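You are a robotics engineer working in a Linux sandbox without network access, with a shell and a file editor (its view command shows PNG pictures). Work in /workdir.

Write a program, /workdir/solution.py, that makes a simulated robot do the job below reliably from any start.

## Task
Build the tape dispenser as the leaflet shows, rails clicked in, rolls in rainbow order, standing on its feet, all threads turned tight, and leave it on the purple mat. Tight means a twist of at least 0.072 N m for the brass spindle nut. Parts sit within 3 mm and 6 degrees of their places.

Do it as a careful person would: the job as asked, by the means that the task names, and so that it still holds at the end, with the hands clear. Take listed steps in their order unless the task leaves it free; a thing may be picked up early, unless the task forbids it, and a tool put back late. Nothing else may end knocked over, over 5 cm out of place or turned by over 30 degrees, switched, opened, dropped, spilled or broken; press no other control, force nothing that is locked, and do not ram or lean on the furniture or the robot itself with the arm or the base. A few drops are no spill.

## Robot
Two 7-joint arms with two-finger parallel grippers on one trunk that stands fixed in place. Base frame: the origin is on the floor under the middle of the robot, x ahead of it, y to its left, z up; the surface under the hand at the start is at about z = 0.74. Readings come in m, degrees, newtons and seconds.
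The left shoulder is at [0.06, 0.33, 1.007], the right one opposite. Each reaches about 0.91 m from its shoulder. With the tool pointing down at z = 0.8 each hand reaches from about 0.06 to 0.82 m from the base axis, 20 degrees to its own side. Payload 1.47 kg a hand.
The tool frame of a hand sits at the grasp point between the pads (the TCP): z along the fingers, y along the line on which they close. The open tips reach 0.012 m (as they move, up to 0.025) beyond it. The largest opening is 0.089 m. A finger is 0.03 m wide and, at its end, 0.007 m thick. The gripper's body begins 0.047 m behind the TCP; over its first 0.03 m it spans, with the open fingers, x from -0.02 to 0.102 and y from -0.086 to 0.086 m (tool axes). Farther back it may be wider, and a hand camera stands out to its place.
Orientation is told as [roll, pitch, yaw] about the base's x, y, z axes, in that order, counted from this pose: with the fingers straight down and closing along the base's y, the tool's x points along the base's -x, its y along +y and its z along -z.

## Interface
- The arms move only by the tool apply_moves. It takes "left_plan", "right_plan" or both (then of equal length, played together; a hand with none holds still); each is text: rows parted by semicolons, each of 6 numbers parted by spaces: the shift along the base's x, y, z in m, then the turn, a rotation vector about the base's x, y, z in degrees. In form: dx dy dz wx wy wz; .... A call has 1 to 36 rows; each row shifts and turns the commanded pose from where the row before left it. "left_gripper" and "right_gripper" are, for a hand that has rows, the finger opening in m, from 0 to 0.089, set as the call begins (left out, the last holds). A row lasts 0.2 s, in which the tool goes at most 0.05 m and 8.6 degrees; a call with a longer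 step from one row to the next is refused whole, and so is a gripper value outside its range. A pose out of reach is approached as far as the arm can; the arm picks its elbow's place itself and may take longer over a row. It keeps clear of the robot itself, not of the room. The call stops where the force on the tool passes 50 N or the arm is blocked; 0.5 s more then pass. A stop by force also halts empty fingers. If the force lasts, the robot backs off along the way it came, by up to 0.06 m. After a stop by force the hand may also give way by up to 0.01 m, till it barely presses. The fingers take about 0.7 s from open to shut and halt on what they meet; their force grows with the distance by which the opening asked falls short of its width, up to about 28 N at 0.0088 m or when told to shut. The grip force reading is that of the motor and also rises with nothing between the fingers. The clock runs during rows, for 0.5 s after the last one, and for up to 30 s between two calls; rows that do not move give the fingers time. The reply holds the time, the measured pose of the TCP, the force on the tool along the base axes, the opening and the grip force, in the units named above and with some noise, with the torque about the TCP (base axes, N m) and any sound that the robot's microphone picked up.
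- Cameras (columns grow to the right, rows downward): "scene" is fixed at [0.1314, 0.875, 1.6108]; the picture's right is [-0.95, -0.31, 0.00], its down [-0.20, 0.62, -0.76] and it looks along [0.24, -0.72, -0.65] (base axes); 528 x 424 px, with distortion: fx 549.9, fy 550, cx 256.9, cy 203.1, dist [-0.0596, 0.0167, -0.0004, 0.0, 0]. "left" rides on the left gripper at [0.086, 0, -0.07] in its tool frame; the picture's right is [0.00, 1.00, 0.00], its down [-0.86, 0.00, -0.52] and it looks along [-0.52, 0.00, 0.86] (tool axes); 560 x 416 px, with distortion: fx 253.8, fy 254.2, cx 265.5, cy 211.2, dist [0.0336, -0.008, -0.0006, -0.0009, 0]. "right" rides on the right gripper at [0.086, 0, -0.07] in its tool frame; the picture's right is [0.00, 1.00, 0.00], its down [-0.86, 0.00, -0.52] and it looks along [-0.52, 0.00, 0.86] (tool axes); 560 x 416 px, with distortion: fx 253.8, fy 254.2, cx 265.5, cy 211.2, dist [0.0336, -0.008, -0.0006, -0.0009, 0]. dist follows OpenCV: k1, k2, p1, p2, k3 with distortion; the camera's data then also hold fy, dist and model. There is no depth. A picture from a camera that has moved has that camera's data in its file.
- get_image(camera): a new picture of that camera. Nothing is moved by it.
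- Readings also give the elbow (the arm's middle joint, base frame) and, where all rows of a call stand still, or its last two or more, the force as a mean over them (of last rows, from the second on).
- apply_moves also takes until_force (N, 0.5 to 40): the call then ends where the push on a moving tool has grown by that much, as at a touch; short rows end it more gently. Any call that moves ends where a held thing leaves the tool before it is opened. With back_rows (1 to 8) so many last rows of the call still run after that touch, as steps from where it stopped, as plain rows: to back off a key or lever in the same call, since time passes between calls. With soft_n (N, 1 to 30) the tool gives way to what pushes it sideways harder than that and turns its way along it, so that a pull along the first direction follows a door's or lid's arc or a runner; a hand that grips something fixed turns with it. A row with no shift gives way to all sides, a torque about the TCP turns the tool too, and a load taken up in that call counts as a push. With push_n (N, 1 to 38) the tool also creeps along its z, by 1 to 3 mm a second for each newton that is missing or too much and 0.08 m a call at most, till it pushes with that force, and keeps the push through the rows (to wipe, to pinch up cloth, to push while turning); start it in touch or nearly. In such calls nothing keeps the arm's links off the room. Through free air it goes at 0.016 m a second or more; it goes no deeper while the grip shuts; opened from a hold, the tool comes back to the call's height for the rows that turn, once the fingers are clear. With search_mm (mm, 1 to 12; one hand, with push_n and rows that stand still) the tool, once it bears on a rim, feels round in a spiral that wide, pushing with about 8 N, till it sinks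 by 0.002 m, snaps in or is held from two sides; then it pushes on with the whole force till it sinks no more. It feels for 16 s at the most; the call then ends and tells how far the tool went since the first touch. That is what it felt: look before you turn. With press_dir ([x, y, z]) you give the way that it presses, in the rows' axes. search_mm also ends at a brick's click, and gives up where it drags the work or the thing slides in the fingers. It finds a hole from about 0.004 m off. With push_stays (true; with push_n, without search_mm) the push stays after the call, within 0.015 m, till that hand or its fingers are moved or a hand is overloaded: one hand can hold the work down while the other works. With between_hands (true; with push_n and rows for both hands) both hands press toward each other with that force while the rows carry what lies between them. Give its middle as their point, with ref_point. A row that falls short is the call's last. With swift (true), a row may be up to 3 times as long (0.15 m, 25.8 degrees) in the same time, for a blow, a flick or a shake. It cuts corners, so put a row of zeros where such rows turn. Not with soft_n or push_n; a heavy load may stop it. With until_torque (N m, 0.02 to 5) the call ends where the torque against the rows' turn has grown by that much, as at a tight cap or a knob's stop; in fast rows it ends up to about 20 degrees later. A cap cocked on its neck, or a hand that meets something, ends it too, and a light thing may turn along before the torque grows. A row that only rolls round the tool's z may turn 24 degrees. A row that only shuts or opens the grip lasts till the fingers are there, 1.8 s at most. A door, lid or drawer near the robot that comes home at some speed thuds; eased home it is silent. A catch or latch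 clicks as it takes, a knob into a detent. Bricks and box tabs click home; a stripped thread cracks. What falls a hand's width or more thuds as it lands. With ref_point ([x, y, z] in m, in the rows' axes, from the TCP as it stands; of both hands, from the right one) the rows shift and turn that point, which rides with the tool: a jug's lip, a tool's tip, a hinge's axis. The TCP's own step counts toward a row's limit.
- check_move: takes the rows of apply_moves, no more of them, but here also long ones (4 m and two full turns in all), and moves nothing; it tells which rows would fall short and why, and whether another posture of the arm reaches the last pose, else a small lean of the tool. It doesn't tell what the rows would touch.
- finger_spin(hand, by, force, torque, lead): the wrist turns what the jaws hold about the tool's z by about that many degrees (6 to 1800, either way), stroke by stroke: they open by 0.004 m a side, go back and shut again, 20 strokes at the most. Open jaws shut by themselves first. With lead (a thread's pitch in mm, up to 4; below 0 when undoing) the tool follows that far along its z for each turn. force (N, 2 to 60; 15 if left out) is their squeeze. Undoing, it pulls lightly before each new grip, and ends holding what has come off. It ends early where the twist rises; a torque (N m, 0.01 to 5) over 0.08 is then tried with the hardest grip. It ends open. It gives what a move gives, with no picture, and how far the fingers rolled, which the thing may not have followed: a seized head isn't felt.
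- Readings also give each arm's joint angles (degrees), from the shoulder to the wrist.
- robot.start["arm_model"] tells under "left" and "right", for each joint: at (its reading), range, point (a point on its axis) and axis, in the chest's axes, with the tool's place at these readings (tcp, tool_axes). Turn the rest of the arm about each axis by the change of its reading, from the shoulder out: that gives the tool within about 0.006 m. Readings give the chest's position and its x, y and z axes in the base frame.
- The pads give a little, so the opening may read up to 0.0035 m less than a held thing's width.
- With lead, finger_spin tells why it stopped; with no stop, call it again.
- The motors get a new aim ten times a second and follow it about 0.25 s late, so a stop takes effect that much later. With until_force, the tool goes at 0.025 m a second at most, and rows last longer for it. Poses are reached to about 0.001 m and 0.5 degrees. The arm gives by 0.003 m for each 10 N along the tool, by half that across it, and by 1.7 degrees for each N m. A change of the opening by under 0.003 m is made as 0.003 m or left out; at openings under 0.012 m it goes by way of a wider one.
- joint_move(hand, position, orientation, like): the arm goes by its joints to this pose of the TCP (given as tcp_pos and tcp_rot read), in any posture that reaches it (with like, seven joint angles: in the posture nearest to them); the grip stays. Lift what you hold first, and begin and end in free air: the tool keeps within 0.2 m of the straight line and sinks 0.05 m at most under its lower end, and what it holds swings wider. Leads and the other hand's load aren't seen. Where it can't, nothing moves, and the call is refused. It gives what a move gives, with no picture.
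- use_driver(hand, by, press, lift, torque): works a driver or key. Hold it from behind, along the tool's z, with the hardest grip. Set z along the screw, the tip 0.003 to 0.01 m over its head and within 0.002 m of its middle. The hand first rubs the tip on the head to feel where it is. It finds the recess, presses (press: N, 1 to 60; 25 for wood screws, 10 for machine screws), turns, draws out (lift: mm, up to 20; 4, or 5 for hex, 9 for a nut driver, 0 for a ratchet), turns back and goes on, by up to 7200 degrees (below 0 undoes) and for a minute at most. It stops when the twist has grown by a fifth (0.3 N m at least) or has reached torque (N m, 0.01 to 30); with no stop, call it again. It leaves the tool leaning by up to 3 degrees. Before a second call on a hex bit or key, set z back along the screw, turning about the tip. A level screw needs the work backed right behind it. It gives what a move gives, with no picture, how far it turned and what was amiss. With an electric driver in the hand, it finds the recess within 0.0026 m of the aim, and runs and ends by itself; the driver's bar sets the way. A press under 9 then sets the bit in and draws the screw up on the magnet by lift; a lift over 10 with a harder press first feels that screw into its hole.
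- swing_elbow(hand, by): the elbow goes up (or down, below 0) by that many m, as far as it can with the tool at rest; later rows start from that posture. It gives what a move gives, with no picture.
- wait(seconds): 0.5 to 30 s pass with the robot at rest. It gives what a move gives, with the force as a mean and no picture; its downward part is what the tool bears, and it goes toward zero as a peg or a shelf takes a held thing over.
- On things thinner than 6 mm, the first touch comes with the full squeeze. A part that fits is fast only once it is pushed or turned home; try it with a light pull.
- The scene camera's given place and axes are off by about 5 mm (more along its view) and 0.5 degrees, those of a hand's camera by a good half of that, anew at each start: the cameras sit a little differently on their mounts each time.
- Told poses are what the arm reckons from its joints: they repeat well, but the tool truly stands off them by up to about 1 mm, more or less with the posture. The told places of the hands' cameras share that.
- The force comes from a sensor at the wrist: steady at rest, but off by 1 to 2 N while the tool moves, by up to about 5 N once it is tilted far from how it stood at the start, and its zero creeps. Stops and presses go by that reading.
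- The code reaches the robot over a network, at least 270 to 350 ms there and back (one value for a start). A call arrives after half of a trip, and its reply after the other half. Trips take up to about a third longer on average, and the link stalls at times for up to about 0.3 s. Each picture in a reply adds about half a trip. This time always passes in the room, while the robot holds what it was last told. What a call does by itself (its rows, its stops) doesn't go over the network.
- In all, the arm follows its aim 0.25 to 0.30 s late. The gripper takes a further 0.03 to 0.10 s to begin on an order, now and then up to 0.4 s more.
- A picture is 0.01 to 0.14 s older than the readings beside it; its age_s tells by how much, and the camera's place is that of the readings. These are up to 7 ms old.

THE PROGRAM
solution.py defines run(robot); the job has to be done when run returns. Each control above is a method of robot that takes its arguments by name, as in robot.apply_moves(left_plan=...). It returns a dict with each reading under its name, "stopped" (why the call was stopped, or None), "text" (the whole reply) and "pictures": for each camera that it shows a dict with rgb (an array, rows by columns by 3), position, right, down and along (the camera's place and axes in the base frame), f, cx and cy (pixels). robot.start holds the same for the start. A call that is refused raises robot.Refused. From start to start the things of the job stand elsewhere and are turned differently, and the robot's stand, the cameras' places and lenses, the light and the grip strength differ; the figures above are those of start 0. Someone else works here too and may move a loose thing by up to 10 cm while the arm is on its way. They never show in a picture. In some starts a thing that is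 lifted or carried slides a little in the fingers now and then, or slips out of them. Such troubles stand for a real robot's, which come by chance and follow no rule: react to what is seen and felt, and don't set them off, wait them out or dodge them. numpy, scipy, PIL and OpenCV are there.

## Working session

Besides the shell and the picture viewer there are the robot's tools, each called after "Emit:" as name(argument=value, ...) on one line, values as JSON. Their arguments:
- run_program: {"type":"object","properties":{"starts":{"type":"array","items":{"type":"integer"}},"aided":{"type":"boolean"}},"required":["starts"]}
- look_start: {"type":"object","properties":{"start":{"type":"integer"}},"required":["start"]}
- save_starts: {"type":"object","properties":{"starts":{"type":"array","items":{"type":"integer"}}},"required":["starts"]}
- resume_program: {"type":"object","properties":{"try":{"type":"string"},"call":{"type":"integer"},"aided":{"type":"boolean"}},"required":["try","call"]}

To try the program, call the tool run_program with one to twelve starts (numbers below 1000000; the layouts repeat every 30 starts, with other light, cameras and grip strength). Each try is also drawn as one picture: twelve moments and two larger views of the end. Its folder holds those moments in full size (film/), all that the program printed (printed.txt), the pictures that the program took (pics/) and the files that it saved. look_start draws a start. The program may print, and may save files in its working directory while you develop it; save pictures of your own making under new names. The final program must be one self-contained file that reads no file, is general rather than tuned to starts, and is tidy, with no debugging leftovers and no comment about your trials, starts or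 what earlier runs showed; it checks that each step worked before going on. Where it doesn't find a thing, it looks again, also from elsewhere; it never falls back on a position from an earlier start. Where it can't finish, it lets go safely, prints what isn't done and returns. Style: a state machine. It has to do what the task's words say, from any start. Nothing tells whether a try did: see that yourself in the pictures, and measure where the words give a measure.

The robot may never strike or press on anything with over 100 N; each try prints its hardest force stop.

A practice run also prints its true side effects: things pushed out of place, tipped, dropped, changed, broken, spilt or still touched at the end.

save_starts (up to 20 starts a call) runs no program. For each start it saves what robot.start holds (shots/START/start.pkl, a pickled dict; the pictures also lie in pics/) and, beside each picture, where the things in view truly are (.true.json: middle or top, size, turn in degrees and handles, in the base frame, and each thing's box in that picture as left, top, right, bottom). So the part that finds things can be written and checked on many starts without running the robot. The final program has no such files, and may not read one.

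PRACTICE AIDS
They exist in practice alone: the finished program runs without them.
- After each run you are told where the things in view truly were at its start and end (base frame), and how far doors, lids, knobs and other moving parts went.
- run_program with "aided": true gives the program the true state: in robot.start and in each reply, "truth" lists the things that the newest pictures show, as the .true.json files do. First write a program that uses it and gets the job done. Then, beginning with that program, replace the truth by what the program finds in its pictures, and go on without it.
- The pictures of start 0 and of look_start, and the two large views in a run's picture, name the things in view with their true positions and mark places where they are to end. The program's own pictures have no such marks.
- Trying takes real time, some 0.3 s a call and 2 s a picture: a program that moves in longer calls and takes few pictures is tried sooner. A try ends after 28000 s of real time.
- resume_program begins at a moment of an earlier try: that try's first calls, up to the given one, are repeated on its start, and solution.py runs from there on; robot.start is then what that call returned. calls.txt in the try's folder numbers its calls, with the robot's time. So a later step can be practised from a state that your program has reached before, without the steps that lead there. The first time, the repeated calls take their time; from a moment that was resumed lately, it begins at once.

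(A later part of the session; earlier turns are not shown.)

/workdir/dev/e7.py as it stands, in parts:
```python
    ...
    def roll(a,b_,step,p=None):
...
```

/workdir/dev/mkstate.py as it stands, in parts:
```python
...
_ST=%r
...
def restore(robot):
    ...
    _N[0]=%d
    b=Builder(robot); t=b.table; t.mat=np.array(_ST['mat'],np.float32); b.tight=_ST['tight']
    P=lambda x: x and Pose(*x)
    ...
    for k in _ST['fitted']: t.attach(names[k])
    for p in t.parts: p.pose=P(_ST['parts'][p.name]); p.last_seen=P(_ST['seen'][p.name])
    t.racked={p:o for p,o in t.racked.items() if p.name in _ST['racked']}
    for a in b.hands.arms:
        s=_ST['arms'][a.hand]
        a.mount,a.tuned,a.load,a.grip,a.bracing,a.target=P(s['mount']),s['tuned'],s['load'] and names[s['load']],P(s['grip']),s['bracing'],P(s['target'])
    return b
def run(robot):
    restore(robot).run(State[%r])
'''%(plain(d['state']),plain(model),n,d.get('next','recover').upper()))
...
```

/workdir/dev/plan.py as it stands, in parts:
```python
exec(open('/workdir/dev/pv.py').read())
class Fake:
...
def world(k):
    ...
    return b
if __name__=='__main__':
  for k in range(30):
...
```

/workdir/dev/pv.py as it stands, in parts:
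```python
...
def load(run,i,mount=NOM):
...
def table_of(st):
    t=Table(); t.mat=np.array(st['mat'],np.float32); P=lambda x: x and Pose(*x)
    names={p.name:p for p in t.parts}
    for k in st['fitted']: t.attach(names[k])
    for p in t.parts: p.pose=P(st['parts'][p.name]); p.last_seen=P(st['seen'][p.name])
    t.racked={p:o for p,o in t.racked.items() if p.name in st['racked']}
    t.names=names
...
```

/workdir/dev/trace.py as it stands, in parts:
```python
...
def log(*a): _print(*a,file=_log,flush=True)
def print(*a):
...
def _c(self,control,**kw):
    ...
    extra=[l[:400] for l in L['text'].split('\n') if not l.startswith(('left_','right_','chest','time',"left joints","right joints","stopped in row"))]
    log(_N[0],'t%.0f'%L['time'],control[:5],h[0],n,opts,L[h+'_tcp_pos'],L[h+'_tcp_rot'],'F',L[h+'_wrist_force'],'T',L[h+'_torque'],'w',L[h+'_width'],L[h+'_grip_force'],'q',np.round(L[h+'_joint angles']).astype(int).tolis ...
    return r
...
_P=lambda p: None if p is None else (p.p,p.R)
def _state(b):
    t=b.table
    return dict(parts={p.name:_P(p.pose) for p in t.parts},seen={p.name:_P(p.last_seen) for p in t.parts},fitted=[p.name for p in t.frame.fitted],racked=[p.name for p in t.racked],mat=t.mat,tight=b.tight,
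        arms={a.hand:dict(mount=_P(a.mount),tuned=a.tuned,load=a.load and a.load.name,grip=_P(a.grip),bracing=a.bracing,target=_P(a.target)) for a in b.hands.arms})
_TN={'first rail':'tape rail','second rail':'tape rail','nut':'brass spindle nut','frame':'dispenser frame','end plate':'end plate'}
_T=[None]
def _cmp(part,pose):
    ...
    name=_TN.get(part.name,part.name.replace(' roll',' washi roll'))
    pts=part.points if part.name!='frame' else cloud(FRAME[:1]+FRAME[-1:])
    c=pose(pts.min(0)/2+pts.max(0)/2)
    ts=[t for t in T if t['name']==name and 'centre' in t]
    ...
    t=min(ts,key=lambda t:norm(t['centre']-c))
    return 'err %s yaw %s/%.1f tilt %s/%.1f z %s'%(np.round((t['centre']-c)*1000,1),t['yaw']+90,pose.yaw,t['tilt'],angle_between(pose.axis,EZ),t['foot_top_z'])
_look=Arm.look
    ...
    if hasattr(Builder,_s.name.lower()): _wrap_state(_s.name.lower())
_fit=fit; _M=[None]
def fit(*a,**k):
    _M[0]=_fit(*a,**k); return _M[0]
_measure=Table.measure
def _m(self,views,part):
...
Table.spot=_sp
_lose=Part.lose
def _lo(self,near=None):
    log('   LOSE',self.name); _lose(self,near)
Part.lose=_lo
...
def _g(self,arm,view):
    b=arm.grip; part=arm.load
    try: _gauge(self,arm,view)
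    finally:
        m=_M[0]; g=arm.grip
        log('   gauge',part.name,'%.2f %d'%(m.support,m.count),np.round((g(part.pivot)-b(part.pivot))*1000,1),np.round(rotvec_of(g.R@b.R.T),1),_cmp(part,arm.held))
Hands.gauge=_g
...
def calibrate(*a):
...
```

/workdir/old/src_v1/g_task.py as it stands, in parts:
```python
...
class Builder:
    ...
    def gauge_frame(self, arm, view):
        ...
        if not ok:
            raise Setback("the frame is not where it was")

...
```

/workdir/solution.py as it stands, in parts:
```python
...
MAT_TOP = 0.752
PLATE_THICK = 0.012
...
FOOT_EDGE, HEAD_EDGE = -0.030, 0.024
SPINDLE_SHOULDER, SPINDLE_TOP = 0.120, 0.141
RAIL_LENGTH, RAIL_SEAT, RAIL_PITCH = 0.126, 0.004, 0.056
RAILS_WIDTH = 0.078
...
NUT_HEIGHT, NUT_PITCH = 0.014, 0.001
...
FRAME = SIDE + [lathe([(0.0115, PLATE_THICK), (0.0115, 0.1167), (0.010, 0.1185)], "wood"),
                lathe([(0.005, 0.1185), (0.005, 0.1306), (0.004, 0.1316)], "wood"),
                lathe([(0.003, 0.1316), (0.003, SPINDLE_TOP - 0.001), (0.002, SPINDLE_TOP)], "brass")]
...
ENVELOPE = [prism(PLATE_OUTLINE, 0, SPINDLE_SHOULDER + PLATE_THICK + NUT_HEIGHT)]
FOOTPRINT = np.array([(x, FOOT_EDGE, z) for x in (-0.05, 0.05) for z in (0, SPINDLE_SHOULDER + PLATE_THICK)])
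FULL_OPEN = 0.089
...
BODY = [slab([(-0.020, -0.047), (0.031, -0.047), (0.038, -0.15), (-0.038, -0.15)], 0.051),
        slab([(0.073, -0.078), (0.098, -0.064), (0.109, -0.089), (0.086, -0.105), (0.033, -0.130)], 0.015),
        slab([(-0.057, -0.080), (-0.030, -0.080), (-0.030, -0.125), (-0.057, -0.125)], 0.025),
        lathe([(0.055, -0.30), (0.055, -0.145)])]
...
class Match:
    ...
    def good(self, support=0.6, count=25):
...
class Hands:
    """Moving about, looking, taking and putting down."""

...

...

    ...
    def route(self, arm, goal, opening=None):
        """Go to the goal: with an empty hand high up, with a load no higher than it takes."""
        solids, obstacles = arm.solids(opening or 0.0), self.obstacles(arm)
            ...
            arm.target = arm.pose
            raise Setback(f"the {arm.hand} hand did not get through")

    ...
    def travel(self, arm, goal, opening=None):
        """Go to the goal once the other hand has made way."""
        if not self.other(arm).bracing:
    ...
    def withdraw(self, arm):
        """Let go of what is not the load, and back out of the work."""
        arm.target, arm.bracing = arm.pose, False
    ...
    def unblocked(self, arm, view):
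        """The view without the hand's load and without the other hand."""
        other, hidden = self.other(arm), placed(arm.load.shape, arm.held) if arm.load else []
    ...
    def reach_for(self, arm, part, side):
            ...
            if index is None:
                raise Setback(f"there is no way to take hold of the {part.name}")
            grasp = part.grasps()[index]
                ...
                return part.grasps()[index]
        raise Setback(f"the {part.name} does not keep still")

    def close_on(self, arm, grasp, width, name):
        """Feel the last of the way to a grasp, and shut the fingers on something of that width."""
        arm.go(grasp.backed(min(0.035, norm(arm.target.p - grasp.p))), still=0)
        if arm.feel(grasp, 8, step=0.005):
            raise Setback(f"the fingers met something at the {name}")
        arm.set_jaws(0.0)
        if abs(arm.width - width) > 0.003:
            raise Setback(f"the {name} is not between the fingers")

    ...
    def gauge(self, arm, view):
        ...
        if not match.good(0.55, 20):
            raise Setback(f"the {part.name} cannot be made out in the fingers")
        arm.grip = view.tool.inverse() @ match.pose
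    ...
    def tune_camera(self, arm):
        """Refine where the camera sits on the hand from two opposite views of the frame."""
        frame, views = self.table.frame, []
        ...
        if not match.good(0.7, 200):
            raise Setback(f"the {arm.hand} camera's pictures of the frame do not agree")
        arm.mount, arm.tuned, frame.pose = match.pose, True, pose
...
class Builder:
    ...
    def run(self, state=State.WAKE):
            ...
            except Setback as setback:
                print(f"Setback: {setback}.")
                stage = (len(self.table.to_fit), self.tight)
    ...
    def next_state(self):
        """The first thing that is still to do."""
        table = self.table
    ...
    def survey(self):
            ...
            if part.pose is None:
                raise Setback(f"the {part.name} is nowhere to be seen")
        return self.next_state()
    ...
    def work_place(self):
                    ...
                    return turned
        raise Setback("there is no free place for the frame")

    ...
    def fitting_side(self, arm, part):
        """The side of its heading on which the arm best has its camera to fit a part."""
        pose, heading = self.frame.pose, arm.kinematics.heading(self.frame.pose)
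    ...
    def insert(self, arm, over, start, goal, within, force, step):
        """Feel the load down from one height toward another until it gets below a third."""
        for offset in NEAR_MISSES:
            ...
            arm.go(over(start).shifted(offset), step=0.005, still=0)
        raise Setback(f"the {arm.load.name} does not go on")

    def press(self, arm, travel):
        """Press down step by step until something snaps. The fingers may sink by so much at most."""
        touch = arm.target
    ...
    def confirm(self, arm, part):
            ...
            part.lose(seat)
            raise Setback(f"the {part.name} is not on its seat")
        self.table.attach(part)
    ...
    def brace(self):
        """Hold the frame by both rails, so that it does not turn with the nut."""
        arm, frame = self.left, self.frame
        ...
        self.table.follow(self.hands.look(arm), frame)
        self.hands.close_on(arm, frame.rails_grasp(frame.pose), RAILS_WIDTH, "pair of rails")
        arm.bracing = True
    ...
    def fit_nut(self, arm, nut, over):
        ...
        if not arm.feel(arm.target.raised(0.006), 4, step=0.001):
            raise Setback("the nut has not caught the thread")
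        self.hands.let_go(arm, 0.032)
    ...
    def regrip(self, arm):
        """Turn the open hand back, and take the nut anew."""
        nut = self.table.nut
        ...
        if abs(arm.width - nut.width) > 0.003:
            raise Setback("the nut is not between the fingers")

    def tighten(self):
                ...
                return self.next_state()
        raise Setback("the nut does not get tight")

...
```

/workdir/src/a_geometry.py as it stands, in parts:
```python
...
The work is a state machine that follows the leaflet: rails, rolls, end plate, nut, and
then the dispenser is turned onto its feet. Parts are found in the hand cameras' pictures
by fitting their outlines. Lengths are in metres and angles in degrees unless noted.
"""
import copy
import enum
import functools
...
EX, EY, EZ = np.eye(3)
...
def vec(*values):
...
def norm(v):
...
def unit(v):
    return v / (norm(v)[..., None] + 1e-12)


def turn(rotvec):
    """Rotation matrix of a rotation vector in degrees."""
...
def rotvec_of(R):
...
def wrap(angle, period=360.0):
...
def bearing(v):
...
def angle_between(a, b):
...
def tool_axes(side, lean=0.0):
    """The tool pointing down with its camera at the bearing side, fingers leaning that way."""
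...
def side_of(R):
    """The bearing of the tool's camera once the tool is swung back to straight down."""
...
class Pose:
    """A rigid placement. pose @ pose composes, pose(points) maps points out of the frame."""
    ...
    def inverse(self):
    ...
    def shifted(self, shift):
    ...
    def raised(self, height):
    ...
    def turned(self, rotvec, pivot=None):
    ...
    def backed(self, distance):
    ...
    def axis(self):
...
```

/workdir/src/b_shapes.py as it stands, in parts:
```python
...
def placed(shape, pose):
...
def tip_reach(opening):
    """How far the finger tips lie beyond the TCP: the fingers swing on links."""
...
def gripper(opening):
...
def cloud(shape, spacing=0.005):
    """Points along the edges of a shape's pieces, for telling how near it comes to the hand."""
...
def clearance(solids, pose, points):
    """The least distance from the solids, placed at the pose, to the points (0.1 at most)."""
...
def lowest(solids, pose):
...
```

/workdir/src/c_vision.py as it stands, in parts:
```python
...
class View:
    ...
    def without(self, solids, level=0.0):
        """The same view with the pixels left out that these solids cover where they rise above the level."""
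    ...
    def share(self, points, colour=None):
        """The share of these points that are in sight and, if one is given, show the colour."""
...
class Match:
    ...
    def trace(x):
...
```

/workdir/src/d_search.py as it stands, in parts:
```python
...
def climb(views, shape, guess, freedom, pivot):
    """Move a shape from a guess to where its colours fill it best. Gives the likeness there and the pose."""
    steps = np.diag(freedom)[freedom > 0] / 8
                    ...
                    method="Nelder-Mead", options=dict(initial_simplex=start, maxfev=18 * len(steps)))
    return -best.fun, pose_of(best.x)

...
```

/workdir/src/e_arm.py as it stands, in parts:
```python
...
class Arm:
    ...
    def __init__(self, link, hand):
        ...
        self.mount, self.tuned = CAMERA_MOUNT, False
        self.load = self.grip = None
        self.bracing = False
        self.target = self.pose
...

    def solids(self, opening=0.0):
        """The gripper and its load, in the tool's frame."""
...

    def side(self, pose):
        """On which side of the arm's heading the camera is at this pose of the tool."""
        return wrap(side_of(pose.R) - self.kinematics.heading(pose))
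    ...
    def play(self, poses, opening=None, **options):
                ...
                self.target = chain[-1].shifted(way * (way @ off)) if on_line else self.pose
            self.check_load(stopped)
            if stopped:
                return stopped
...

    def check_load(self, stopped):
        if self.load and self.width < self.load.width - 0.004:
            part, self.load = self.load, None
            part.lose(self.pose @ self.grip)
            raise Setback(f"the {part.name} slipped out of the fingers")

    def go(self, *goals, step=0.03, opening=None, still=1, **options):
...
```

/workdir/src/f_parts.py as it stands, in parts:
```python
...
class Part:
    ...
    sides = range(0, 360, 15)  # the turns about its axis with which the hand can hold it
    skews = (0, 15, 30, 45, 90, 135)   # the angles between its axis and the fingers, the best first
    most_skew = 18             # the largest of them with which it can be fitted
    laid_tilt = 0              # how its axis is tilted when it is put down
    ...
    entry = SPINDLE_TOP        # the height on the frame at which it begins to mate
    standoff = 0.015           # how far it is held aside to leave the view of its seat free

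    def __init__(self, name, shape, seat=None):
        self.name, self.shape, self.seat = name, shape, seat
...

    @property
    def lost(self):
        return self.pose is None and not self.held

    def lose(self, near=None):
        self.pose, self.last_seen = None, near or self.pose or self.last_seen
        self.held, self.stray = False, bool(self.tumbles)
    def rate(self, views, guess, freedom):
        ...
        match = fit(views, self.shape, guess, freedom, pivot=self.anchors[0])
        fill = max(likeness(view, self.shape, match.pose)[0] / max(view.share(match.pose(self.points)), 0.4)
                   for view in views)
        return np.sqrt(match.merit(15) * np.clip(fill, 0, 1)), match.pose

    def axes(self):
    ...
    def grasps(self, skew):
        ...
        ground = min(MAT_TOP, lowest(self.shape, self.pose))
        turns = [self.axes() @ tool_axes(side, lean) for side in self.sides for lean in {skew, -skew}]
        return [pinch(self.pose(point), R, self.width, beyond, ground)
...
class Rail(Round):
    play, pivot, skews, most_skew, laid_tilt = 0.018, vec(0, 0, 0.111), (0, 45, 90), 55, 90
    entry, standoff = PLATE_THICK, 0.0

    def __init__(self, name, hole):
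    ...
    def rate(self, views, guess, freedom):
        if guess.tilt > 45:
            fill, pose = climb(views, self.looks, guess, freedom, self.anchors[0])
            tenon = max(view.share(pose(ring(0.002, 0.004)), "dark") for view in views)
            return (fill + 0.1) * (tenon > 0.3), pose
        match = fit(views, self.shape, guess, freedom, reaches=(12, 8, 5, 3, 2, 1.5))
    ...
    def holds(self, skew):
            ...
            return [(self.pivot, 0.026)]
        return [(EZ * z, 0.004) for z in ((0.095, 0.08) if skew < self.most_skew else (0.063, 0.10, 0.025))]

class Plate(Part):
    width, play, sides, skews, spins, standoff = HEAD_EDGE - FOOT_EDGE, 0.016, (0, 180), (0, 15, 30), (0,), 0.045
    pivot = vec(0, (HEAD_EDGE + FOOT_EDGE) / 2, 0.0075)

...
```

```bash
cd /workdir && python - <<'P'
def sub(f,a,b):
    s=open(f).read(); assert s.count(a)==1,(f,a,s.count(a)); open(f,'w').write(s.replace(a,b))
f='src/f_parts.py'
sub(f,'''        fill = max(likeness(view, self.shape, match.pose)[0] / max(view.share(match.pose(self.points)), 0.4)
                   for view in views)
        return np.sqrt(match.merit(15) * np.clip(fill, 0, 1)), match.pose
''','''        return np.sqrt(match.merit(15) * self.fill(views, match.pose)), match.pose

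    def fill(self, views, pose):
        """How well its colours fill what is in sight of it at a pose, from 0 to 1."""
        fills = [likeness(view, self.looks, pose)[0] / max(view.share(pose(self.points)), 0.4) for view in views]
        return np.clip(np.mean(fills), 0, 1)
''')
sub(f,'''            fill, pose = climb(views, self.looks, guess, freedom, self.anchors[0])
''','''            pose = climb(views, self.looks, guess, freedom, self.anchors[0])
''')
sub(f,'''            return (fill + 0.1) * (tenon > 0.3), pose''','''            return (self.fill(views, pose) + 0.1) * (tenon > 0.3), pose''')
sub('src/d_search.py','''Gives the likeness there and the pose."""''','''"""''')
sub('src/d_search.py','''best. """''','''best."""''')
sub('src/d_search.py','''    return -best.fun, pose_of(best.x)''','''    return pose_of(best.x)''')
sub(f,'''    skews = (0, 15, 30, 45, 90, 135)   # the angles between its axis and the fingers, the best first
''','''    skews = (0, -15, 15, -30, 30, -45, 45, 90)   # the angles between its axis and the fingers, the best first
''')
sub(f,'''    standoff = 0.015           # how far it is held aside to leave the view of its seat free
''','''    standoff = 0.015           # how far it is held aside to leave the view of its seat free
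    slack = vec(0.0006, 0.0003, 0.0006, 0.3, 0.4, 0.5)   # how far it sits otherwise in the fingers than planned
''')
sub(f,'''        turns = [self.axes() @ tool_axes(side, lean) for side in self.sides for lean in {skew, -skew}]''','''        turns = [self.axes() @ tool_axes(side, skew) for side in self.sides]''')
sub(f,'''(0, 45, 90), 55, 90
    entry, standoff = PLATE_THICK, 0.0
''','''(0, -45, 90, -90), 55, 90
    entry, standoff, slack = PLATE_THICK, 0.0, vec(0.0007, 0.0003, 0.002, 0.3, 1, 0)
''')
sub(f,'''if skew < self.most_skew else''','''if abs(skew) < self.most_skew else''')
sub(f,'''    width, play, sides, skews, spins, standoff = HEAD_EDGE - FOOT_EDGE, 0.016, (0, 180), (0, 15, 30), (0,), 0.045
''','''    width, play, sides, spins, standoff = HEAD_EDGE - FOOT_EDGE, 0.016, (0, 180), (0,), 0.045
''')
f='src/e_arm.py'
sub(f,'''        self.load = self.grip = None
''','''        self.load = self.grip = self.span = None
''')
sub(f,'''            self.check_load(stopped)
''','''            self.check_load()
''')
sub(f,'''    def check_load(self, stopped):
        if self.load and self.width < self.load.width - 0.004:
            part, self.load = self.load, None
            part.lose(self.pose @ self.grip)
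            raise Setback(f"the {part.name} slipped out of the fingers")
''','''    def seize(self, part, grip):
        """Count what the fingers have shut on as the load."""
        part.lose()
        self.load, self.grip, self.span, part.held = part, grip, self.width, True

    def unload(self):
        part, self.load = self.load, None
        part.lose(self.held)
        return part

    def check_load(self):
        if self.load and self.width < self.span - 0.004:
            raise Setback(f"the {self.unload().name} slipped out of the fingers")

    def release(self, play):
        """Let go of the load. Where it is has to be seen afterwards."""
        self.unload()
        self.set_jaws(min(self.span + play, FULL_OPEN))
''')
sub(f,'''    def solids(self, opening=0.0):''','''    @property
    def skew(self):
        """The lean that the tool has when its load is upright."""
        return bearing((-self.grip.axis[2], self.grip.axis[0]))

    def solids(self, opening=0.0):''')
sub(f,'''    def side(self, pose):
''','''    def facing(self, point, side, lean=0.0):
        """The tool's pose at a point with the camera on that side of the arm's heading."""
        return Pose(point, tool_axes(self.kinematics.heading(Pose(point)) + side, lean))

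    def side(self, pose):
''')
sub('src/a_geometry.py','''import copy
''','''import collections
import contextlib
import copy
''')
P
cat > src/h_hands.py <<'E'
# ------------------------------------------------------------------------ the two hands

TRAVEL_GAP = 0.015
CARRY_HEIGHT, EMPTY_HEIGHT = MAT_TOP + 0.018, MAT_TOP + 0.155
APPROACH = 0.035
SLID = vec(0.003, 0.0003, 0.003, 0.3, 6, 1)


def overhead(grasp):
    """The pose, at the height of an empty hand's travel, from which the hand comes down to a grasp."""
    pose = grasp.backed(APPROACH)
    return pose.raised(max(0.0, EMPTY_HEIGHT + 0.002 - lowest(gripper(0.02), pose)))


class Hands:
    """Moving about, looking, taking and putting down."""

    def __init__(self, robot, table):
        self.link, self.table = Link(robot), table
        self.left, self.right = self.arms = [Arm(self.link, hand) for hand in ("left", "right")]

    def other(self, arm):
        return self.left if arm is self.right else self.right

    def obstacles(self, arm):
        other, points = self.other(arm), self.table.obstacles()
        return np.vstack([points, other.pose(cloud(other.solids(), 0.01))]) if other.bracing else points

    def route(self, arm, goal, opening=None):
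        """Go to the goal: with an empty hand high up, with a load no higher than it takes."""
        solids, obstacles = arm.solids(opening or 0.0), self.obstacles(arm)
        step, floor = (0.025, CARRY_HEIGHT) if arm.load else (0.035, EMPTY_HEIGHT)
        line, heights = arm.line(goal, step), []
        for pose in line:
            lift = floor - lowest(solids, pose)
            if not arm.load or pose in (line[0], line[-1]):
                lift = max(lift, 0.0)
            while clearance(solids, pose.raised(lift), obstacles) < TRAVEL_GAP:
                lift += 0.005
            heights.append(pose.p[2] + lift)
        apart = np.abs(np.arange(len(line))[:, None] - np.arange(len(line)))
        heights = (np.array(heights) - step * np.maximum(apart - 1, 0)).max(1)
        path = [pose.raised(height - pose.p[2]) for pose, height in zip(line, heights)]
        stopped = arm.go(*path, goal, step=1.42 * step, opening=opening, still=2)
        if not stopped and 0.0025 < norm(arm.pose.p - goal.p) < 0.02:
            arm.target = arm.pose
            stopped = arm.go(goal)
        if stopped or norm(arm.pose.p - goal.p) > 0.004:
            arm.target = arm.pose
            raise Setback(f"the {arm.hand} hand did not get through")

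    def parked(self, arm):
        return norm(arm.pose.p - arm.rest.p) < 0.02

    def park(self, arm):
        if not self.parked(arm):
            self.route(arm, arm.rest)

    def travel(self, arm, goal, opening=None):
        """Go to the goal once the other hand has made way."""
        if not self.other(arm).bracing:
            self.park(self.other(arm))
        self.route(arm, goal, opening)

    def withdraw(self, arm):
        """Let go of what is not the load, and back out of the work."""
        arm.target, arm.bracing = arm.pose, False
        if not arm.load:
            if arm.reading("grip_force") > 5 and arm.width > 0.002:
                arm.set_jaws(min(arm.width + 0.012, FULL_OPEN))
            if lowest(arm.solids(), arm.pose) < EMPTY_HEIGHT - 0.01:
                arm.go(arm.target.backed(0.06), step=0.015)
                if not arm.reaches(overhead(arm.target)):
                    arm.go(Pose(arm.target.p, tool_axes(side_of(arm.target.R))).raised(0.03))

    def unblocked(self, arm, view):
        """The view without the hand's load and without the other hand."""
        other, hidden = self.other(arm), placed(arm.load.shape, arm.held) if arm.load else []
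        return view.without(hidden + (placed(other.solids(), other.pose) if other.bracing else []))

    def look(self, arm):
        return self.unblocked(arm, arm.look())

    def easiest(self, arm, poses, side, solids):
        """The pose that is in reach, keeps clear of things and has the camera up and near that side, or None."""
        obstacles, rated = self.obstacles(arm), []
        for pose in poses:
            gap = min(clearance(solids, near, obstacles) for near in (pose, pose.backed(APPROACH)))
            if gap > 0.001 and lowest(BODY, pose) > MAT_TOP + 0.005:
                awkward = abs(arm.side(pose) - side) + 300 * abs(pose.R[2, 1]) - 100 * pose.R[2, 0]
                rated.append((awkward - 10000 * min(gap, 0.01), pose))
        rated.sort(key=lambda entry: entry[0])
        return next((pose for _, pose in rated if arm.reaches(pose, overhead(pose))), None)

    def choose_grasp(self, part, sides):
        """The best arm and grasp for a part. sides tells the arms, the best first, and their cameras' best sides."""
        for skew, (arm, side) in itertools.product(part.skews, sides):
            grasp = self.easiest(arm, part.grasps(skew), side, gripper(part.width + part.play))
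            if grasp:
                return arm, grasp
        part.lose()
        raise Setback(f"there is no way to take hold of the {part.name}")

    def reach_for(self, arm, part, grasp):
        """Bring the open hand before a part, looking from high and from low until the grasp holds good."""
        views, low = [], False
        for _ in range(8):
            if low:
                arm.go(overhead(grasp), grasp.backed(APPROACH), step=0.045, still=2)
            else:
                self.travel(arm, overhead(grasp), part.width + part.play)
            views.append(self.look(arm))
            self.table.follow(views[-3:], part)
            self.table.refresh(views[-1], part)
            planned, grasp = grasp, self.choose_grasp(part, [(arm, arm.side(grasp))])[1]
            kept = norm(grasp.p - planned.p) < 0.008 and norm(rotvec_of(grasp.R @ planned.R.T)) < 20
            if kept and arm.target.p[2] - grasp.p[2] < 0.1:
                return grasp
            low = kept
        raise Setback(f"the {part.name} does not keep still")

    def close_on(self, arm, grasp, width, name):
        """Feel the last of the way to a grasp, and shut the fingers on something of that width."""
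        arm.go(grasp.backed(APPROACH), still=0)
        if arm.feel(grasp, 8, step=0.005) and norm(arm.pose.p - grasp.p) > 0.004:
            raise Setback(f"the fingers met something at the {name}")
        arm.set_jaws(0.0)
        if abs(arm.width - width) > 0.003:
            raise Setback(f"the {name} is not between the fingers")

    def take(self, arm, part, grasp):
        grasp = self.reach_for(arm, part, grasp)
        self.table.racked.pop(part, None)
        part.lose()
        self.close_on(arm, grasp, part.width, part.name)
        grip = Pose(arm.pose.p, grasp.R).inverse() @ part.last_seen
        arm.seize(part, grip.shifted(-EY * grip(part.pivot)[1]))
        arm.go(arm.target.raised(0.01), step=0.005, still=0)

    def gauge(self, arm, view):
        """Measure how the load sits in the fingers: as it was taken, unless it has clearly slid."""
        part, guess, closing = arm.load, view.tool @ arm.grip, view.tool.R[:, 1]
        options = dict(axes=np.c_[np.cross(closing, guess.axis), closing, guess.axis], pivot=part.pivot)
        best = fit([view], part.shape, guess, part.slack, **options)
        slid = max((fit([view], part.shape, guess.turned(closing * angle, guess(part.pivot)), SLID,
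                        reaches=(14, 8, 5, 3, 2, 1.5), **options) for angle in (0, -10, 10)), key=lambda match: match.merit(20))
        if slid.merit(20) > best.merit(20) + 0.08:
            best = slid
        if best.merit(20) < 0.55:
            raise Setback(f"the {part.name} cannot be made out in the fingers")
        arm.grip = view.tool.inverse() @ best.pose

    def put_down(self, arm, goal=None):
        """Carry the load over the goal, if one is given, feel for the mat and let go."""
        if goal:
            self.travel(arm, goal.raised(CARRY_HEIGHT - lowest(arm.solids(), goal)))
        arm.feel(arm.target.raised(MAT_TOP - 0.005 - lowest(arm.solids(), arm.target)), 4)
        arm.release(arm.load.play)
        self.withdraw(arm)

    def tune_camera(self, arm):
        """Refine where the camera sits on the hand from two opposite views of the frame."""
        frame, views = self.table.frame, []
        for side in (-90, 90):
            self.travel(arm, arm.facing(frame.pose((0, 0, 0.185)), side), FULL_OPEN)
            views.append(self.look(arm))
            self.table.follow(views, frame)
        match, pose = calibrate([view.without(placed(frame.loose, frame.pose)) for view in views], frame.firm, frame.pose)
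        if match.merit(200) < 0.7:
            raise Setback(f"the {arm.hand} camera's pictures of the frame do not agree")
        arm.mount, arm.tuned = match.pose, True
        self.table.place(frame, Pose((*pose.p[:2], MAT_TOP), pose.R))
E
cat > src/i_steps.py <<'E'
# -------------------------------------------------------------------- the state machine

# From where to look, as an offset and the camera's side: over the mat, and around where a thing was lost.
OVER_MAT = ((0, 0.2, 0), (0, -0.2, 0), (0, 0, 0), (0.1, 0.2, 60), (0.1, -0.2, -60), (-0.1, 0.25, -60), (-0.1, -0.25, 60),
            (0, 0.38, 0), (0, -0.38, 0))
AROUND = ((0, 0, 0), (0, 0.1, 70), (0, -0.1, -70), (0.12, 0, 0), (-0.12, 0, 0))
# Where else to feel for a seat, in mm: across the fingers, which is less sure, and along their closing line.
NEAR_MISSES = ((0, 0), (1.5, 0), (-1.5, 0), (0, 1.5), (0, -1.5), (3, 0), (-3, 0))
NUT_TORQUE = 0.125
STROKE = 270
MOST_VISITS = 10


class State(enum.Enum):
    (WAKE, SURVEY, MOVE_FRAME, FETCH, SET_DOWN, FIT, CONFIRM, BRACE, TIGHTEN, STAND, INSPECT, RECOVER, GIVE_UP,
     END) = range(14)


class Builder:
    """Each state is a method of the same name. It gives the next state, or None for whatever is next to do."""

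    def __init__(self, robot):
        self.table = Table()
        self.hands = Hands(robot, self.table)
        self.link, self.frame = self.hands.link, self.table.frame
        self.left, self.right = self.hands.arms
        self.approved = None

    def run(self, state=State.WAKE):
        visits = collections.Counter()
        while state is not State.END:
            try:
                state = getattr(self, state.name.lower())() or self.next_state()
            except Setback as setback:
                print(f"Setback: {setback}.")
                state = State.RECOVER
            visits[state, len(self.table.to_fit)] += 1
            if visits[state, len(self.table.to_fit)] > MOST_VISITS:
                state = State.GIVE_UP

    @property
    def carrier(self):
        return next((arm for arm in self.hands.arms if arm.load), None)

    def next_state(self):
        """The first thing that is still to do."""
        table, part = self.table, next(iter(self.table.to_fit), None)
        if any(thing.lost for thing in table.needed):
            return State.SURVEY
        if self.carrier:
            return State.MOVE_FRAME if self.frame.held else State.FIT if self.seating(self.carrier) else State.SET_DOWN
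        if self.frame.pose.tilt > 45:
            return State.INSPECT
        if part in table.rolls + [table.plate] and table.at_seat(part):
            return State.CONFIRM
        if self.left.bracing:
            return State.STAND if not part else State.TIGHTEN if table.at_seat(part) else State.FETCH
        if not self.well_placed():
            return State.MOVE_FRAME
        return State.BRACE if not part or (part is table.nut and self.nut_is_handy()) else State.FETCH

    # Looking around

    def wake(self):
        for arm in self.hands.arms:
            view = arm.view(self.link.robot.start["pictures"][arm.hand])
            arm.mount = calibrate([view])[0].pose
            self.table.note_mat(view)
        for arm in self.hands.arms:
            arm.jump(arm.rest.raised(0.03))
            arm.go(arm.rest)

    def lookouts(self):
        """Poses from which to search: around where a needed thing was lost, then all over the mat."""
        area = self.table.mat if len(self.table.mat) else np.array([arm.rest.p[:2] + (0.15, 0) for arm in self.hands.arms])
        low, high = area.min(0), area.max(0)
        rounds = [(part.last_seen(part.anchors[0])[:2], AROUND) for part in self.table.needed if part.lost and part.last_seen]
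        for centre, offsets in rounds + [((low + high) / 2, OVER_MAT)]:
            for dx, dy, side in offsets:
                camera = vec(*np.clip(centre + (dx, dy), low, high), 1.02)
                yield Pose(camera - 0.06 * turn(EZ * side) @ EX, tool_axes(side, 17))

    def survey(self):
        table = self.table
        wanted = [part for part in table.parts if part in table.needed or not part.last_seen]
        for lookout in self.lookouts():
            arms = [arm for arm in self.hands.arms if not arm.bracing and arm.reaches(lookout)]
            if arms:
                arm = min(arms, key=lambda arm: arm.distance(lookout.p) + 0.1 * self.hands.parked(arm) - bool(arm.load))
                self.hands.travel(arm, lookout, None if arm.load else FULL_OPEN)
                view = self.hands.look(arm)
                table.note_mat(view)
                table.refresh(view)
                if not any(part.lost for part in wanted):
                    return
        for part in table.needed:
            if part.lost:
                raise Setback(f"the {part.name} is nowhere to be seen")

    # Where the frame stands

    def workable(self, pose, margin):
        """Whether both hands can build on a frame that stands so, and the left one can tip it."""
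        table, grasp, path = self.table, self.frame.rails_grasp(pose), self.frame.tipping(pose)
        obstacles = table.obstacles(self.frame, *table.to_fit)
        tools = [grasp.backed(0.08), grasp.backed(0.04), grasp] + [step @ pose.inverse() @ grasp for step in path[6::6]]
        return (0.28 < self.right.distance(pose.p) < 0.65 - margin and self.left.distance(pose.p) < 0.64 - margin
                and min(table.inside_mat(point) for point in path[-1](FOOTPRINT)) > 0.015 + margin
                and min(clearance(ENVELOPE, step, obstacles) for step in path[::6]) > 0.012 + margin
                and min(clearance(gripper(FULL_OPEN), tool, obstacles) for tool in tools) > 0.01 + margin
                and self.left.reaches(*tools))

    def well_placed(self):
        """Whether the frame stands at a workable place, or has only been nudged from one."""
        pose, before = self.frame.pose, self.approved
        if before and norm(pose.p - before.p) < 0.008 and abs(wrap(pose.yaw - before.yaw)) < 5:
            return True
        self.approved = pose if self.workable(pose, 0.0) else None
        return self.approved is not None

    def work_place(self):
        """A workable place for the frame near where it is."""
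        for point in self.table.free_places((self.frame.pose or self.frame.last_seen).p, self.hands.arms, self.frame)[:300]:
            for off in (20, 5, 35):
                place = Pose(point, turn(EZ * (self.left.kinematics.heading(Pose(point)) + off)))
                if self.workable(place, 0.012):
                    return place
        raise Setback("there is no free place for the frame")

    def move_frame(self):
        frame, place = self.frame, self.work_place()
        if not frame.held:
            arms = sorted(self.hands.arms, key=lambda arm: arm.distance(frame.pose.p) - 0.1 * (arm is self.right))
            arm, grasp = self.hands.choose_grasp(frame, [(arm, wrap(frame.pose.yaw - place.yaw) / 2) for arm in arms])
            self.hands.take(arm, frame, grasp)
        self.hands.put_down(self.carrier, place @ self.carrier.grip.inverse())
        self.approved = place

    # Bringing a part to the frame

    def fetch(self):
        part = self.table.to_fit[0]
        arms = sorted((arm for arm in self.hands.arms if not arm.bracing), key=lambda arm: 0.04 * self.hands.parked(arm)
                      + max(arm.distance(part.pose.p), arm.distance(self.frame.pose.p)))
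        arm, grasp = self.hands.choose_grasp(part, [(arm, self.fitting_side(arm, part)) for arm in arms])
        if arm.tuned:
            self.hands.take(arm, part, grasp)
        else:
            self.hands.tune_camera(arm)

    def fitting_side(self, arm, part):
        """The side of its heading on which the arm best has its camera to fit a part."""
        off = self.frame.pose.yaw - arm.kinematics.heading(self.frame.pose)
        if part is self.table.nut:
            return STROKE / 2
        return wrap(off + bearing(part.seat.p)) if part in self.table.rails else wrap(off, 180)

    def seating(self, arm):
        """The load's pose at its seat, in the frame's own frame; None if it cannot be fitted as it is held."""
        part, pose = arm.load, self.frame.pose
        if abs(arm.skew) > part.most_skew or (part is self.table.nut and not self.left.bracing):
            return None
        point = vec(*part.seat.p[:2], max(part.seat.p[2], min(part.entry, 0.08)))
        tools = [pose @ Pose(point, turn(EZ * spin)) @ arm.grip.inverse() for spin in part.spins]
        tool = self.hands.easiest(arm, tools, self.fitting_side(arm, part), gripper(part.width + 0.008))
        return tool and Pose(part.seat.p, pose.R.T @ tool.R @ arm.grip.R)

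    def set_down(self):
        """Put the load on a free place, as nearly as it goes in the way in which it is best taken."""
        arm = self.carrier
        part, solids = arm.load, arm.solids(arm.width + arm.load.play)
        wish = self.frame.pose((0, -0.17, 0)) if part is self.table.nut and self.frame.pose else arm.held.p
        lean = np.clip(arm.skew - np.copysign(part.laid_tilt, arm.skew), -20, 45)
        for point in self.table.free_places(wish, self.hands.arms)[:100:4]:
            tools = [arm.facing(point, side, lean) for side in (-90, 90, -45, 45)]
            tools = [tool.shifted(point - (tool @ arm.grip)(part.anchors[0])) for tool in tools]
            tools = [tool.raised(MAT_TOP - lowest(solids, tool)) for tool in tools]
            goal = self.hands.easiest(arm, tools, arm.side(arm.target), solids)
            if goal:
                return self.hands.put_down(arm, goal)
        raise Setback(f"there is no free place for the {part.name}")

    # Fitting the parts

    def fit(self):
        """Hold the load over its seat, measure it and the frame, and put it on."""
        arm, frame = self.carrier, self.frame
        part, seat, planned = arm.load, self.seating(arm), frame.pose

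        def over(height):
            return frame.pose @ seat.raised(height - seat.p[2]) @ arm.grip.inverse()

        hover = over(part.entry + 0.016)
        self.hands.travel(arm, hover.shifted(-part.standoff * turn(EZ * side_of(hover.R)) @ EX))
        view = arm.look()
        self.hands.gauge(arm, view)
        self.table.follow([self.hands.unblocked(arm, view)], frame)
        if norm(over(part.entry + 0.016).p - hover.p) < 0.01 and abs(wrap(frame.pose.yaw - planned.yaw)) < 10:
            arm.go(over(part.entry + 0.016), over(part.entry + 0.008), step=0.02, still=0)
            {Rail: self.fit_rail, Roll: self.fit_roll, Plate: self.fit_plate, Nut: self.fit_nut}[type(part)](arm, part, over)

    def insert(self, arm, over, start, goal, within, force, step):
        """Feel the load down from one height toward another until it gets below a third."""
        for miss in NEAR_MISSES:
            offset = turn(EZ * side_of(arm.target.R)) @ vec(*miss, 0) / 1000
            arm.aim(over(start).shifted(offset), arm.grip.p)
            arm.feel(over(goal).shifted(offset), force, step)
            if arm.held.p[2] - MAT_TOP < within:
                return
            arm.go(over(start).shifted(offset), step=0.005, still=0)
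        raise Setback(f"the {arm.load.name} does not go on")

    def press(self, arm, travel):
        """Press down step by step until something snaps. The fingers may sink by so much at most."""
        touch = arm.target
        for depth in np.arange(0.006, 0.03, 0.002):
            arm.go(touch.raised(-depth), step=0.002)
            sunk = touch.p[2] - arm.pose.p[2]
            if "snap" in self.link.sounds or sunk > travel or arm.reading("wrist_force")[2] > 38:
                break
        arm.go(touch.raised(-sunk), step=0.004, still=0)

    def fit_rail(self, arm, rail, over):
        """Push it home by its shaft or, where the fingers slide on that, by its upper shoulder."""
        self.link.sounds = ""
        self.insert(arm, over, rail.entry + 0.003, RAIL_SEAT - 0.001, 0.009, 8, 0.0015)
        self.press(arm, 0.004)
        arm.release(0.008)
        if "snap" not in self.link.sounds and abs(arm.skew) < 10:
            arm.go(Pose((*arm.target.p[:2], MAT_TOP + SPINDLE_SHOULDER + 0.003 + tip_reach(0.008)), arm.target.R))
            arm.set_jaws(0.0)
            self.press(arm, 0.007)
            arm.set_jaws(0.02)
        if "snap" not in self.link.sounds:
            raise Setback(f"the {rail.name} has not clicked in")
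        self.table.attach(rail)

    def fit_roll(self, arm, roll, over):
        deepest = SPINDLE_TOP - 0.043 - (over(0).p[2] - MAT_TOP)
        self.insert(arm, over, SPINDLE_TOP - 0.015, max(roll.seat.p[2] + 0.001, deepest), 0.112, 5, 0.004)
        arm.release(0.008)
        roll.pose = self.frame.pose @ roll.seat

    def fit_plate(self, arm, plate, over):
        self.insert(arm, over, SPINDLE_TOP - 0.006, SPINDLE_SHOULDER - 0.003, 0.124, 5, 0.0015)
        arm.release(plate.play)
        plate.pose = self.frame.pose @ plate.seat

    def confirm(self):
        """See from above that the part lies on its seat."""
        table, frame, part = self.table, self.frame, self.table.to_fit[0]
        arm = min(self.hands.arms, key=lambda arm: norm(arm.pose.p - frame.pose.p))
        self.hands.travel(arm, Pose(frame.pose((0, 0, 0.195)), tool_axes(side_of(arm.target.R))))
        views = [self.hands.look(arm)]
        if not (table.settle(part, [table.rate(views, part, frame.pose @ part.seat, PERCHED)]) and table.at_seat(part)):
            part.lose()
            raise Setback(f"the {part.name} is not on its seat")
        table.attach(part)
        table.follow(views, frame)

    # The nut

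    def nut_is_handy(self):
        """Whether the nut is on the spindle, or stands where the right hand gets it while the left one braces."""
        nut = self.table.nut
        beside = self.frame.pose.inverse()(nut.pose.p)[1] < -0.07 and self.right.distance(nut.pose.p) < 0.66
        return self.table.at_seat(nut) or (beside and nut.pose.tilt < 15)

    def brace(self):
        """Hold the frame by both rails, so that it does not turn with the nut."""
        arm, frame = self.left, self.frame
        for distance in (0.08, APPROACH):
            planned = frame.rails_grasp(frame.pose)
            if distance > APPROACH:
                self.hands.travel(arm, planned.backed(distance), FULL_OPEN)
            else:
                arm.go(planned.backed(0.08), planned.backed(distance), step=0.02, still=2)
            self.table.follow([self.hands.look(arm)], frame)
            if norm(frame.rails_grasp(frame.pose).p - planned.p) > 0.008 or not self.well_placed():
                raise Setback("the frame is not where it was")
        self.hands.close_on(arm, frame.rails_grasp(frame.pose), RAILS_WIDTH, "pair of rails")
        arm.bracing = True

    def fit_nut(self, arm, nut, over):
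        self.insert(arm, over, SPINDLE_TOP + 0.003, SPINDLE_TOP - 0.007, SPINDLE_TOP - 0.0015, 3, 0.001)
        arm.screw(arm.side(arm.target) + STROKE / 2, 8, 0.0015, arm.held.p)
        if not arm.feel(arm.target.raised(0.006), 4, step=0.001):
            raise Setback("the nut has not caught the thread")
        arm.release(0.01)
        nut.pose = nut.last_seen

    def regrip(self, arm, nut):
        """Turn the open hand back, and take the nut anew."""
        def grasp():
            return Pose(self.frame.pose(nut.seat.p + EZ * (0.003 + tip_reach(nut.width))), tool_axes(side_of(arm.target.R)))

        if norm(arm.target.p - grasp().p) > 0.015:
            self.hands.travel(arm, arm.facing(overhead(grasp()).p, STROKE / 2), nut.width + 0.01)
            self.table.follow([self.hands.look(arm)], self.frame)
        arm.go(grasp(), step=0.01, opening=nut.width + 0.01, still=3)
        arm.screw(arm.side(arm.target) - STROKE / 2, 23.5)
        arm.set_jaws(0.0)
        if abs(arm.width - nut.width) > 0.003:
            nut.lose()
            raise Setback("the nut is not between the fingers")

    def tighten(self):
        arm, nut = self.right, self.table.nut
        for _ in range(12):
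            self.regrip(arm, nut)
            idle = arm.reading("torque")[2]
            if arm.screw(STROKE, 5, NUT_PITCH * STROKE / 360, until_torque=0.06) and self.twist(arm, idle):
                self.table.attach(nut)
                return self.hands.withdraw(arm)
            if abs(self.left.width - RAILS_WIDTH) > 0.004:
                raise Setback("the rails have slipped out of the left hand")
        raise Setback("the nut does not get tight")

    def twist(self, arm, idle):
        """Turn on by degrees. Tells whether the nut bears the wanted torque in two readings at rest."""
        before = 0.0
        for _ in range(20):
            arm.play([arm.target.turned(-EZ)] * 4)
            torque = arm.reading("torque")[2] - idle
            if torque >= NUT_TORQUE and before >= NUT_TORQUE - 0.03:
                return True
            before = torque
        return False

    # Onto its feet

    def stand(self):
        arm, frame = self.left, self.frame
        self.hands.park(self.right)
        path, arm.bracing = frame.tipping(frame.pose), False
        arm.seize(frame, arm.pose.inverse() @ frame.pose)
        arm.go(*[step @ arm.grip.inverse() for step in path], step=0.02)
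        self.hands.put_down(arm)

    def inspect(self):
        """The dispenser has been seen on its feet. See that these are on the mat, and clear the hands."""
        for arm in self.hands.arms:
            self.hands.park(arm)
        if min(self.table.inside_mat(point) for point in self.frame.pose(FOOTPRINT)) > 0:
            print("Done: the dispenser stands on its feet on the mat.")
        else:
            print("Not done: the dispenser is built and on its feet, but not wholly on the mat.")
        return State.END

    # When something goes wrong

    def recover(self):
        self.hands.withdraw(self.right)
        if not (self.left.bracing and self.right.load and self.frame.pose):
            self.hands.withdraw(self.left)

    def give_up(self):
        """Let go of everything on the mat, clear the hands and tell what is missing."""
        steps = [lambda: self.carrier and self.set_down(), lambda: self.carrier and self.hands.put_down(self.carrier)]
        steps += [functools.partial(step, arm) for step in (self.hands.withdraw, self.hands.park) for arm in (self.right, self.left)]
        for step in steps:
            with contextlib.suppress(Setback):
                step()
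        missing = [f"fit the {part.name}" for part in self.table.to_fit] + ["see the dispenser stand on its feet"]
        print(f"Not done: {', '.join(missing)}.")
        return State.END


def run(robot):
    Builder(robot).run()
E
python - <<'P'
s=open('/workdir/dev/trace.py').read()
a=s.index("_measure=Table.measure"); b=s.index("_lose=Part.lose")
s=s[:a]+'''_follow=Table.follow; _R=[]
_settle=Table.settle
def _se(self,part,rated):
    b=part.pose; ok=_settle(self,part,rated)
    if ok or part.last_seen or b: log('   settle',part.name,ok,' '.join('%.2f'%m for m,_ in rated[:1]+sorted(rated[1:],key=lambda e:-e[0])[:2]),'raw %.2f'%_R[0] if b and _R else '',('moved %s'%np.round((part.pose.p-b.p)*1000,1) if b else part.pose.p) if ok else '',_cmp(part,part.pose) if ok else '')
    _R.clear(); return ok
Table.settle=_se
def _wr(c):
    f=c.rate
    def g(self,*a):
        r=f(self,*a); _R.append(r[0]); return r
    c.rate=g
for _k in (Part,Rail,Frame): _wr(_k)
'''+s[b:]
s=s.replace("""    log('   LOSE',self.name); _lose(self,near)""","""    if _tb.extract_stack(limit=2)[0].name not in('take','seize','unload'): log('   LOSE',self.name)
    _lose(self,near)""")
s=s.replace("""    b=arm.grip; part=arm.load
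""","""    b=arm.grip; part=arm.load; _M.clear(); e0=_cmp(part,arm.held)
""").replace("""        m=_M[0]; g=arm.grip
        log('   gauge',part.name,'%.2f %d'%(m.support,m.count),""","""        g=arm.grip
        log('   gauge',part.name,' '.join('%.2f'%m.support for m in _M),_M[0].count,""")
s=s.replace("""    _M[0]=_fit(*a,**k); return _M[0]""","""    _M.append(_fit(*a,**k)); return _M[-1]""").replace("_fit=fit; _M=[None]","_fit=fit; _M=[]")
s=s.replace("mat=t.mat,tight=b.tight,","mat=t.mat,approved=_P(b.approved),stray=[p.name for p in t.parts if p.stray],").replace("grip=_P(a.grip),","grip=_P(a.grip),span=a.span,")
s=s.replace("""    _M.clear()""","""    _M.clear()""")
s=s.replace("""    pts=part.points if part.name!='frame' else cloud(FRAME[:1]+FRAME[-1:])
    c=pose(pts.min(0)/2+pts.max(0)/2)""","""    pts=part.points if part.name!='frame' else _FP
    c=pose(pts.min(0)/2+pts.max(0)/2)""").replace("_T=[None]","_T=[None]; _FP=cloud(FRAME[:1]+FRAME[-1:])")
s=s.replace("""    return 'err %s yaw %s/%.1f tilt %s/%.1f z %s'%(np.round((t['centre']-c)*1000,1),t['yaw']+90,pose.yaw,t['tilt'],angle_between(pose.axis,EZ),t['foot_top_z'])""",
"""    return 'err %s tilt %s/%.1f'%(np.round((t['centre']-c)*1000,1),t['tilt'],pose.tilt)+(' yaw %s/%.1f'%(t['yaw']+90,pose.yaw) if not isinstance(part,Round) else '')""")
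open('/workdir/dev/trace.py','w').write(s)
s=open('/workdir/dev/mkstate.py').read()
s=s.replace("; b.tight=_ST['tight']","").replace("    names={p.name:p for p in t.parts}\n","    names={p.name:p for p in t.parts}; b.approved=P(_ST['approved'])\n")
s=s.replace("p.last_seen=P(_ST['seen'][p.name])\n","p.last_seen=P(_ST['seen'][p.name]); p.stray=p.name in _ST['stray']\n")
s=s.replace("P(s['target'])\n","P(s['target'])\n        a.span=s['span']\n        if a.load: a.load.held=True\n")
open('/workdir/dev/mkstate.py','w').write(s)
s=open('/workdir/dev/pv.py').read()
s=s.replace("    for k in st['fitted']: t.attach(names[k])","    for k in st['fitted']: t.to_fit.remove(names[k]); t.frame.attach(names[k])").replace("p.last_seen=P(st['seen'][p.name])\n","p.last_seen=P(st['seen'][p.name]); p.stray=p.name in st.get('stray',())\n")
s=s.replace("    return v\ndef dots","    if v.load: v.load.held=True\n    return v\ndef dots")
open('/workdir/dev/pv.py','w').write(s)
s=open('/workdir/dev/plan.py').read()
s=s[:s.index("if __name__")]+'''def dry(b,out):
    t=b.table; H=b.hands
    if not b.well_placed():
        pl=b.work_place(); f=t.frame
        arms=sorted(H.arms,key=lambda arm: arm.distance(f.pose.p)-0.1*(arm is b.right))
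        arm,g=H.choose_grasp(f,[(a,wrap(f.pose.yaw-pl.yaw)/2) for a in arms]); out.append('move '+arm.hand[0]+('' if arm.reaches(pl@f.pose.inverse()@g) else ' UNREACH')); f.pose=pl
    pl=t.frame.pose; s=''
    for p in list(t.to_fit):
        if p is t.nut:
            if not b.nut_is_handy(): out.append('UNHANDY')
            b.left.bracing=True
        arms=sorted((a for a in H.arms if not a.bracing),key=lambda a:max(a.distance(p.pose.p),a.distance(pl.p)))
        arm,g=H.choose_grasp(p,[(a,b.fitting_side(a,p)) for a in arms])
        arm.load,arm.grip=p,g.inverse()@p.pose; p.pose=None; t.racked.pop(p,None)
        seat=b.seating(arm)
        s+=' %s%d>%s'%(arm.hand[0],arm.side(g),'%d'%arm.side(pl@seat@arm.grip.inverse()) if seat else 'NONE')+('!%d'%arm.skew if abs(arm.skew)>1 else '')
        arm.load=None; t.to_fit.remove(p); t.frame.attach(p)
    out.append('L %.2f R %.2f'%(b.left.distance(pl.p),b.right.distance(pl.p))+s)
if __name__=='__main__':
  for k in range(30):
    b=world(k); t0=time.time(); out=[]
    try: dry(b,out)
    except Setback as e: out.append(str(e))
    print(k,'%.1fs'%(time.time()-t0),*out)
'''
open('/workdir/dev/plan.py','w').write(s)
P
./build.sh dev && python dev/plan.py
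```

```text
Traceback (most recent call last):
  File "/workdir/dev/plan.py", line 37, in <module>
    b=world(k); t0=time.time(); out=[]
  File "/workdir/dev/plan.py", line 14, in world
    for r in t.rolls: r.pose=at(r.colour+' washi roll')
                                ^^^^^^^^
AttributeError: 'Roll' object has no attribute 'colour'
```

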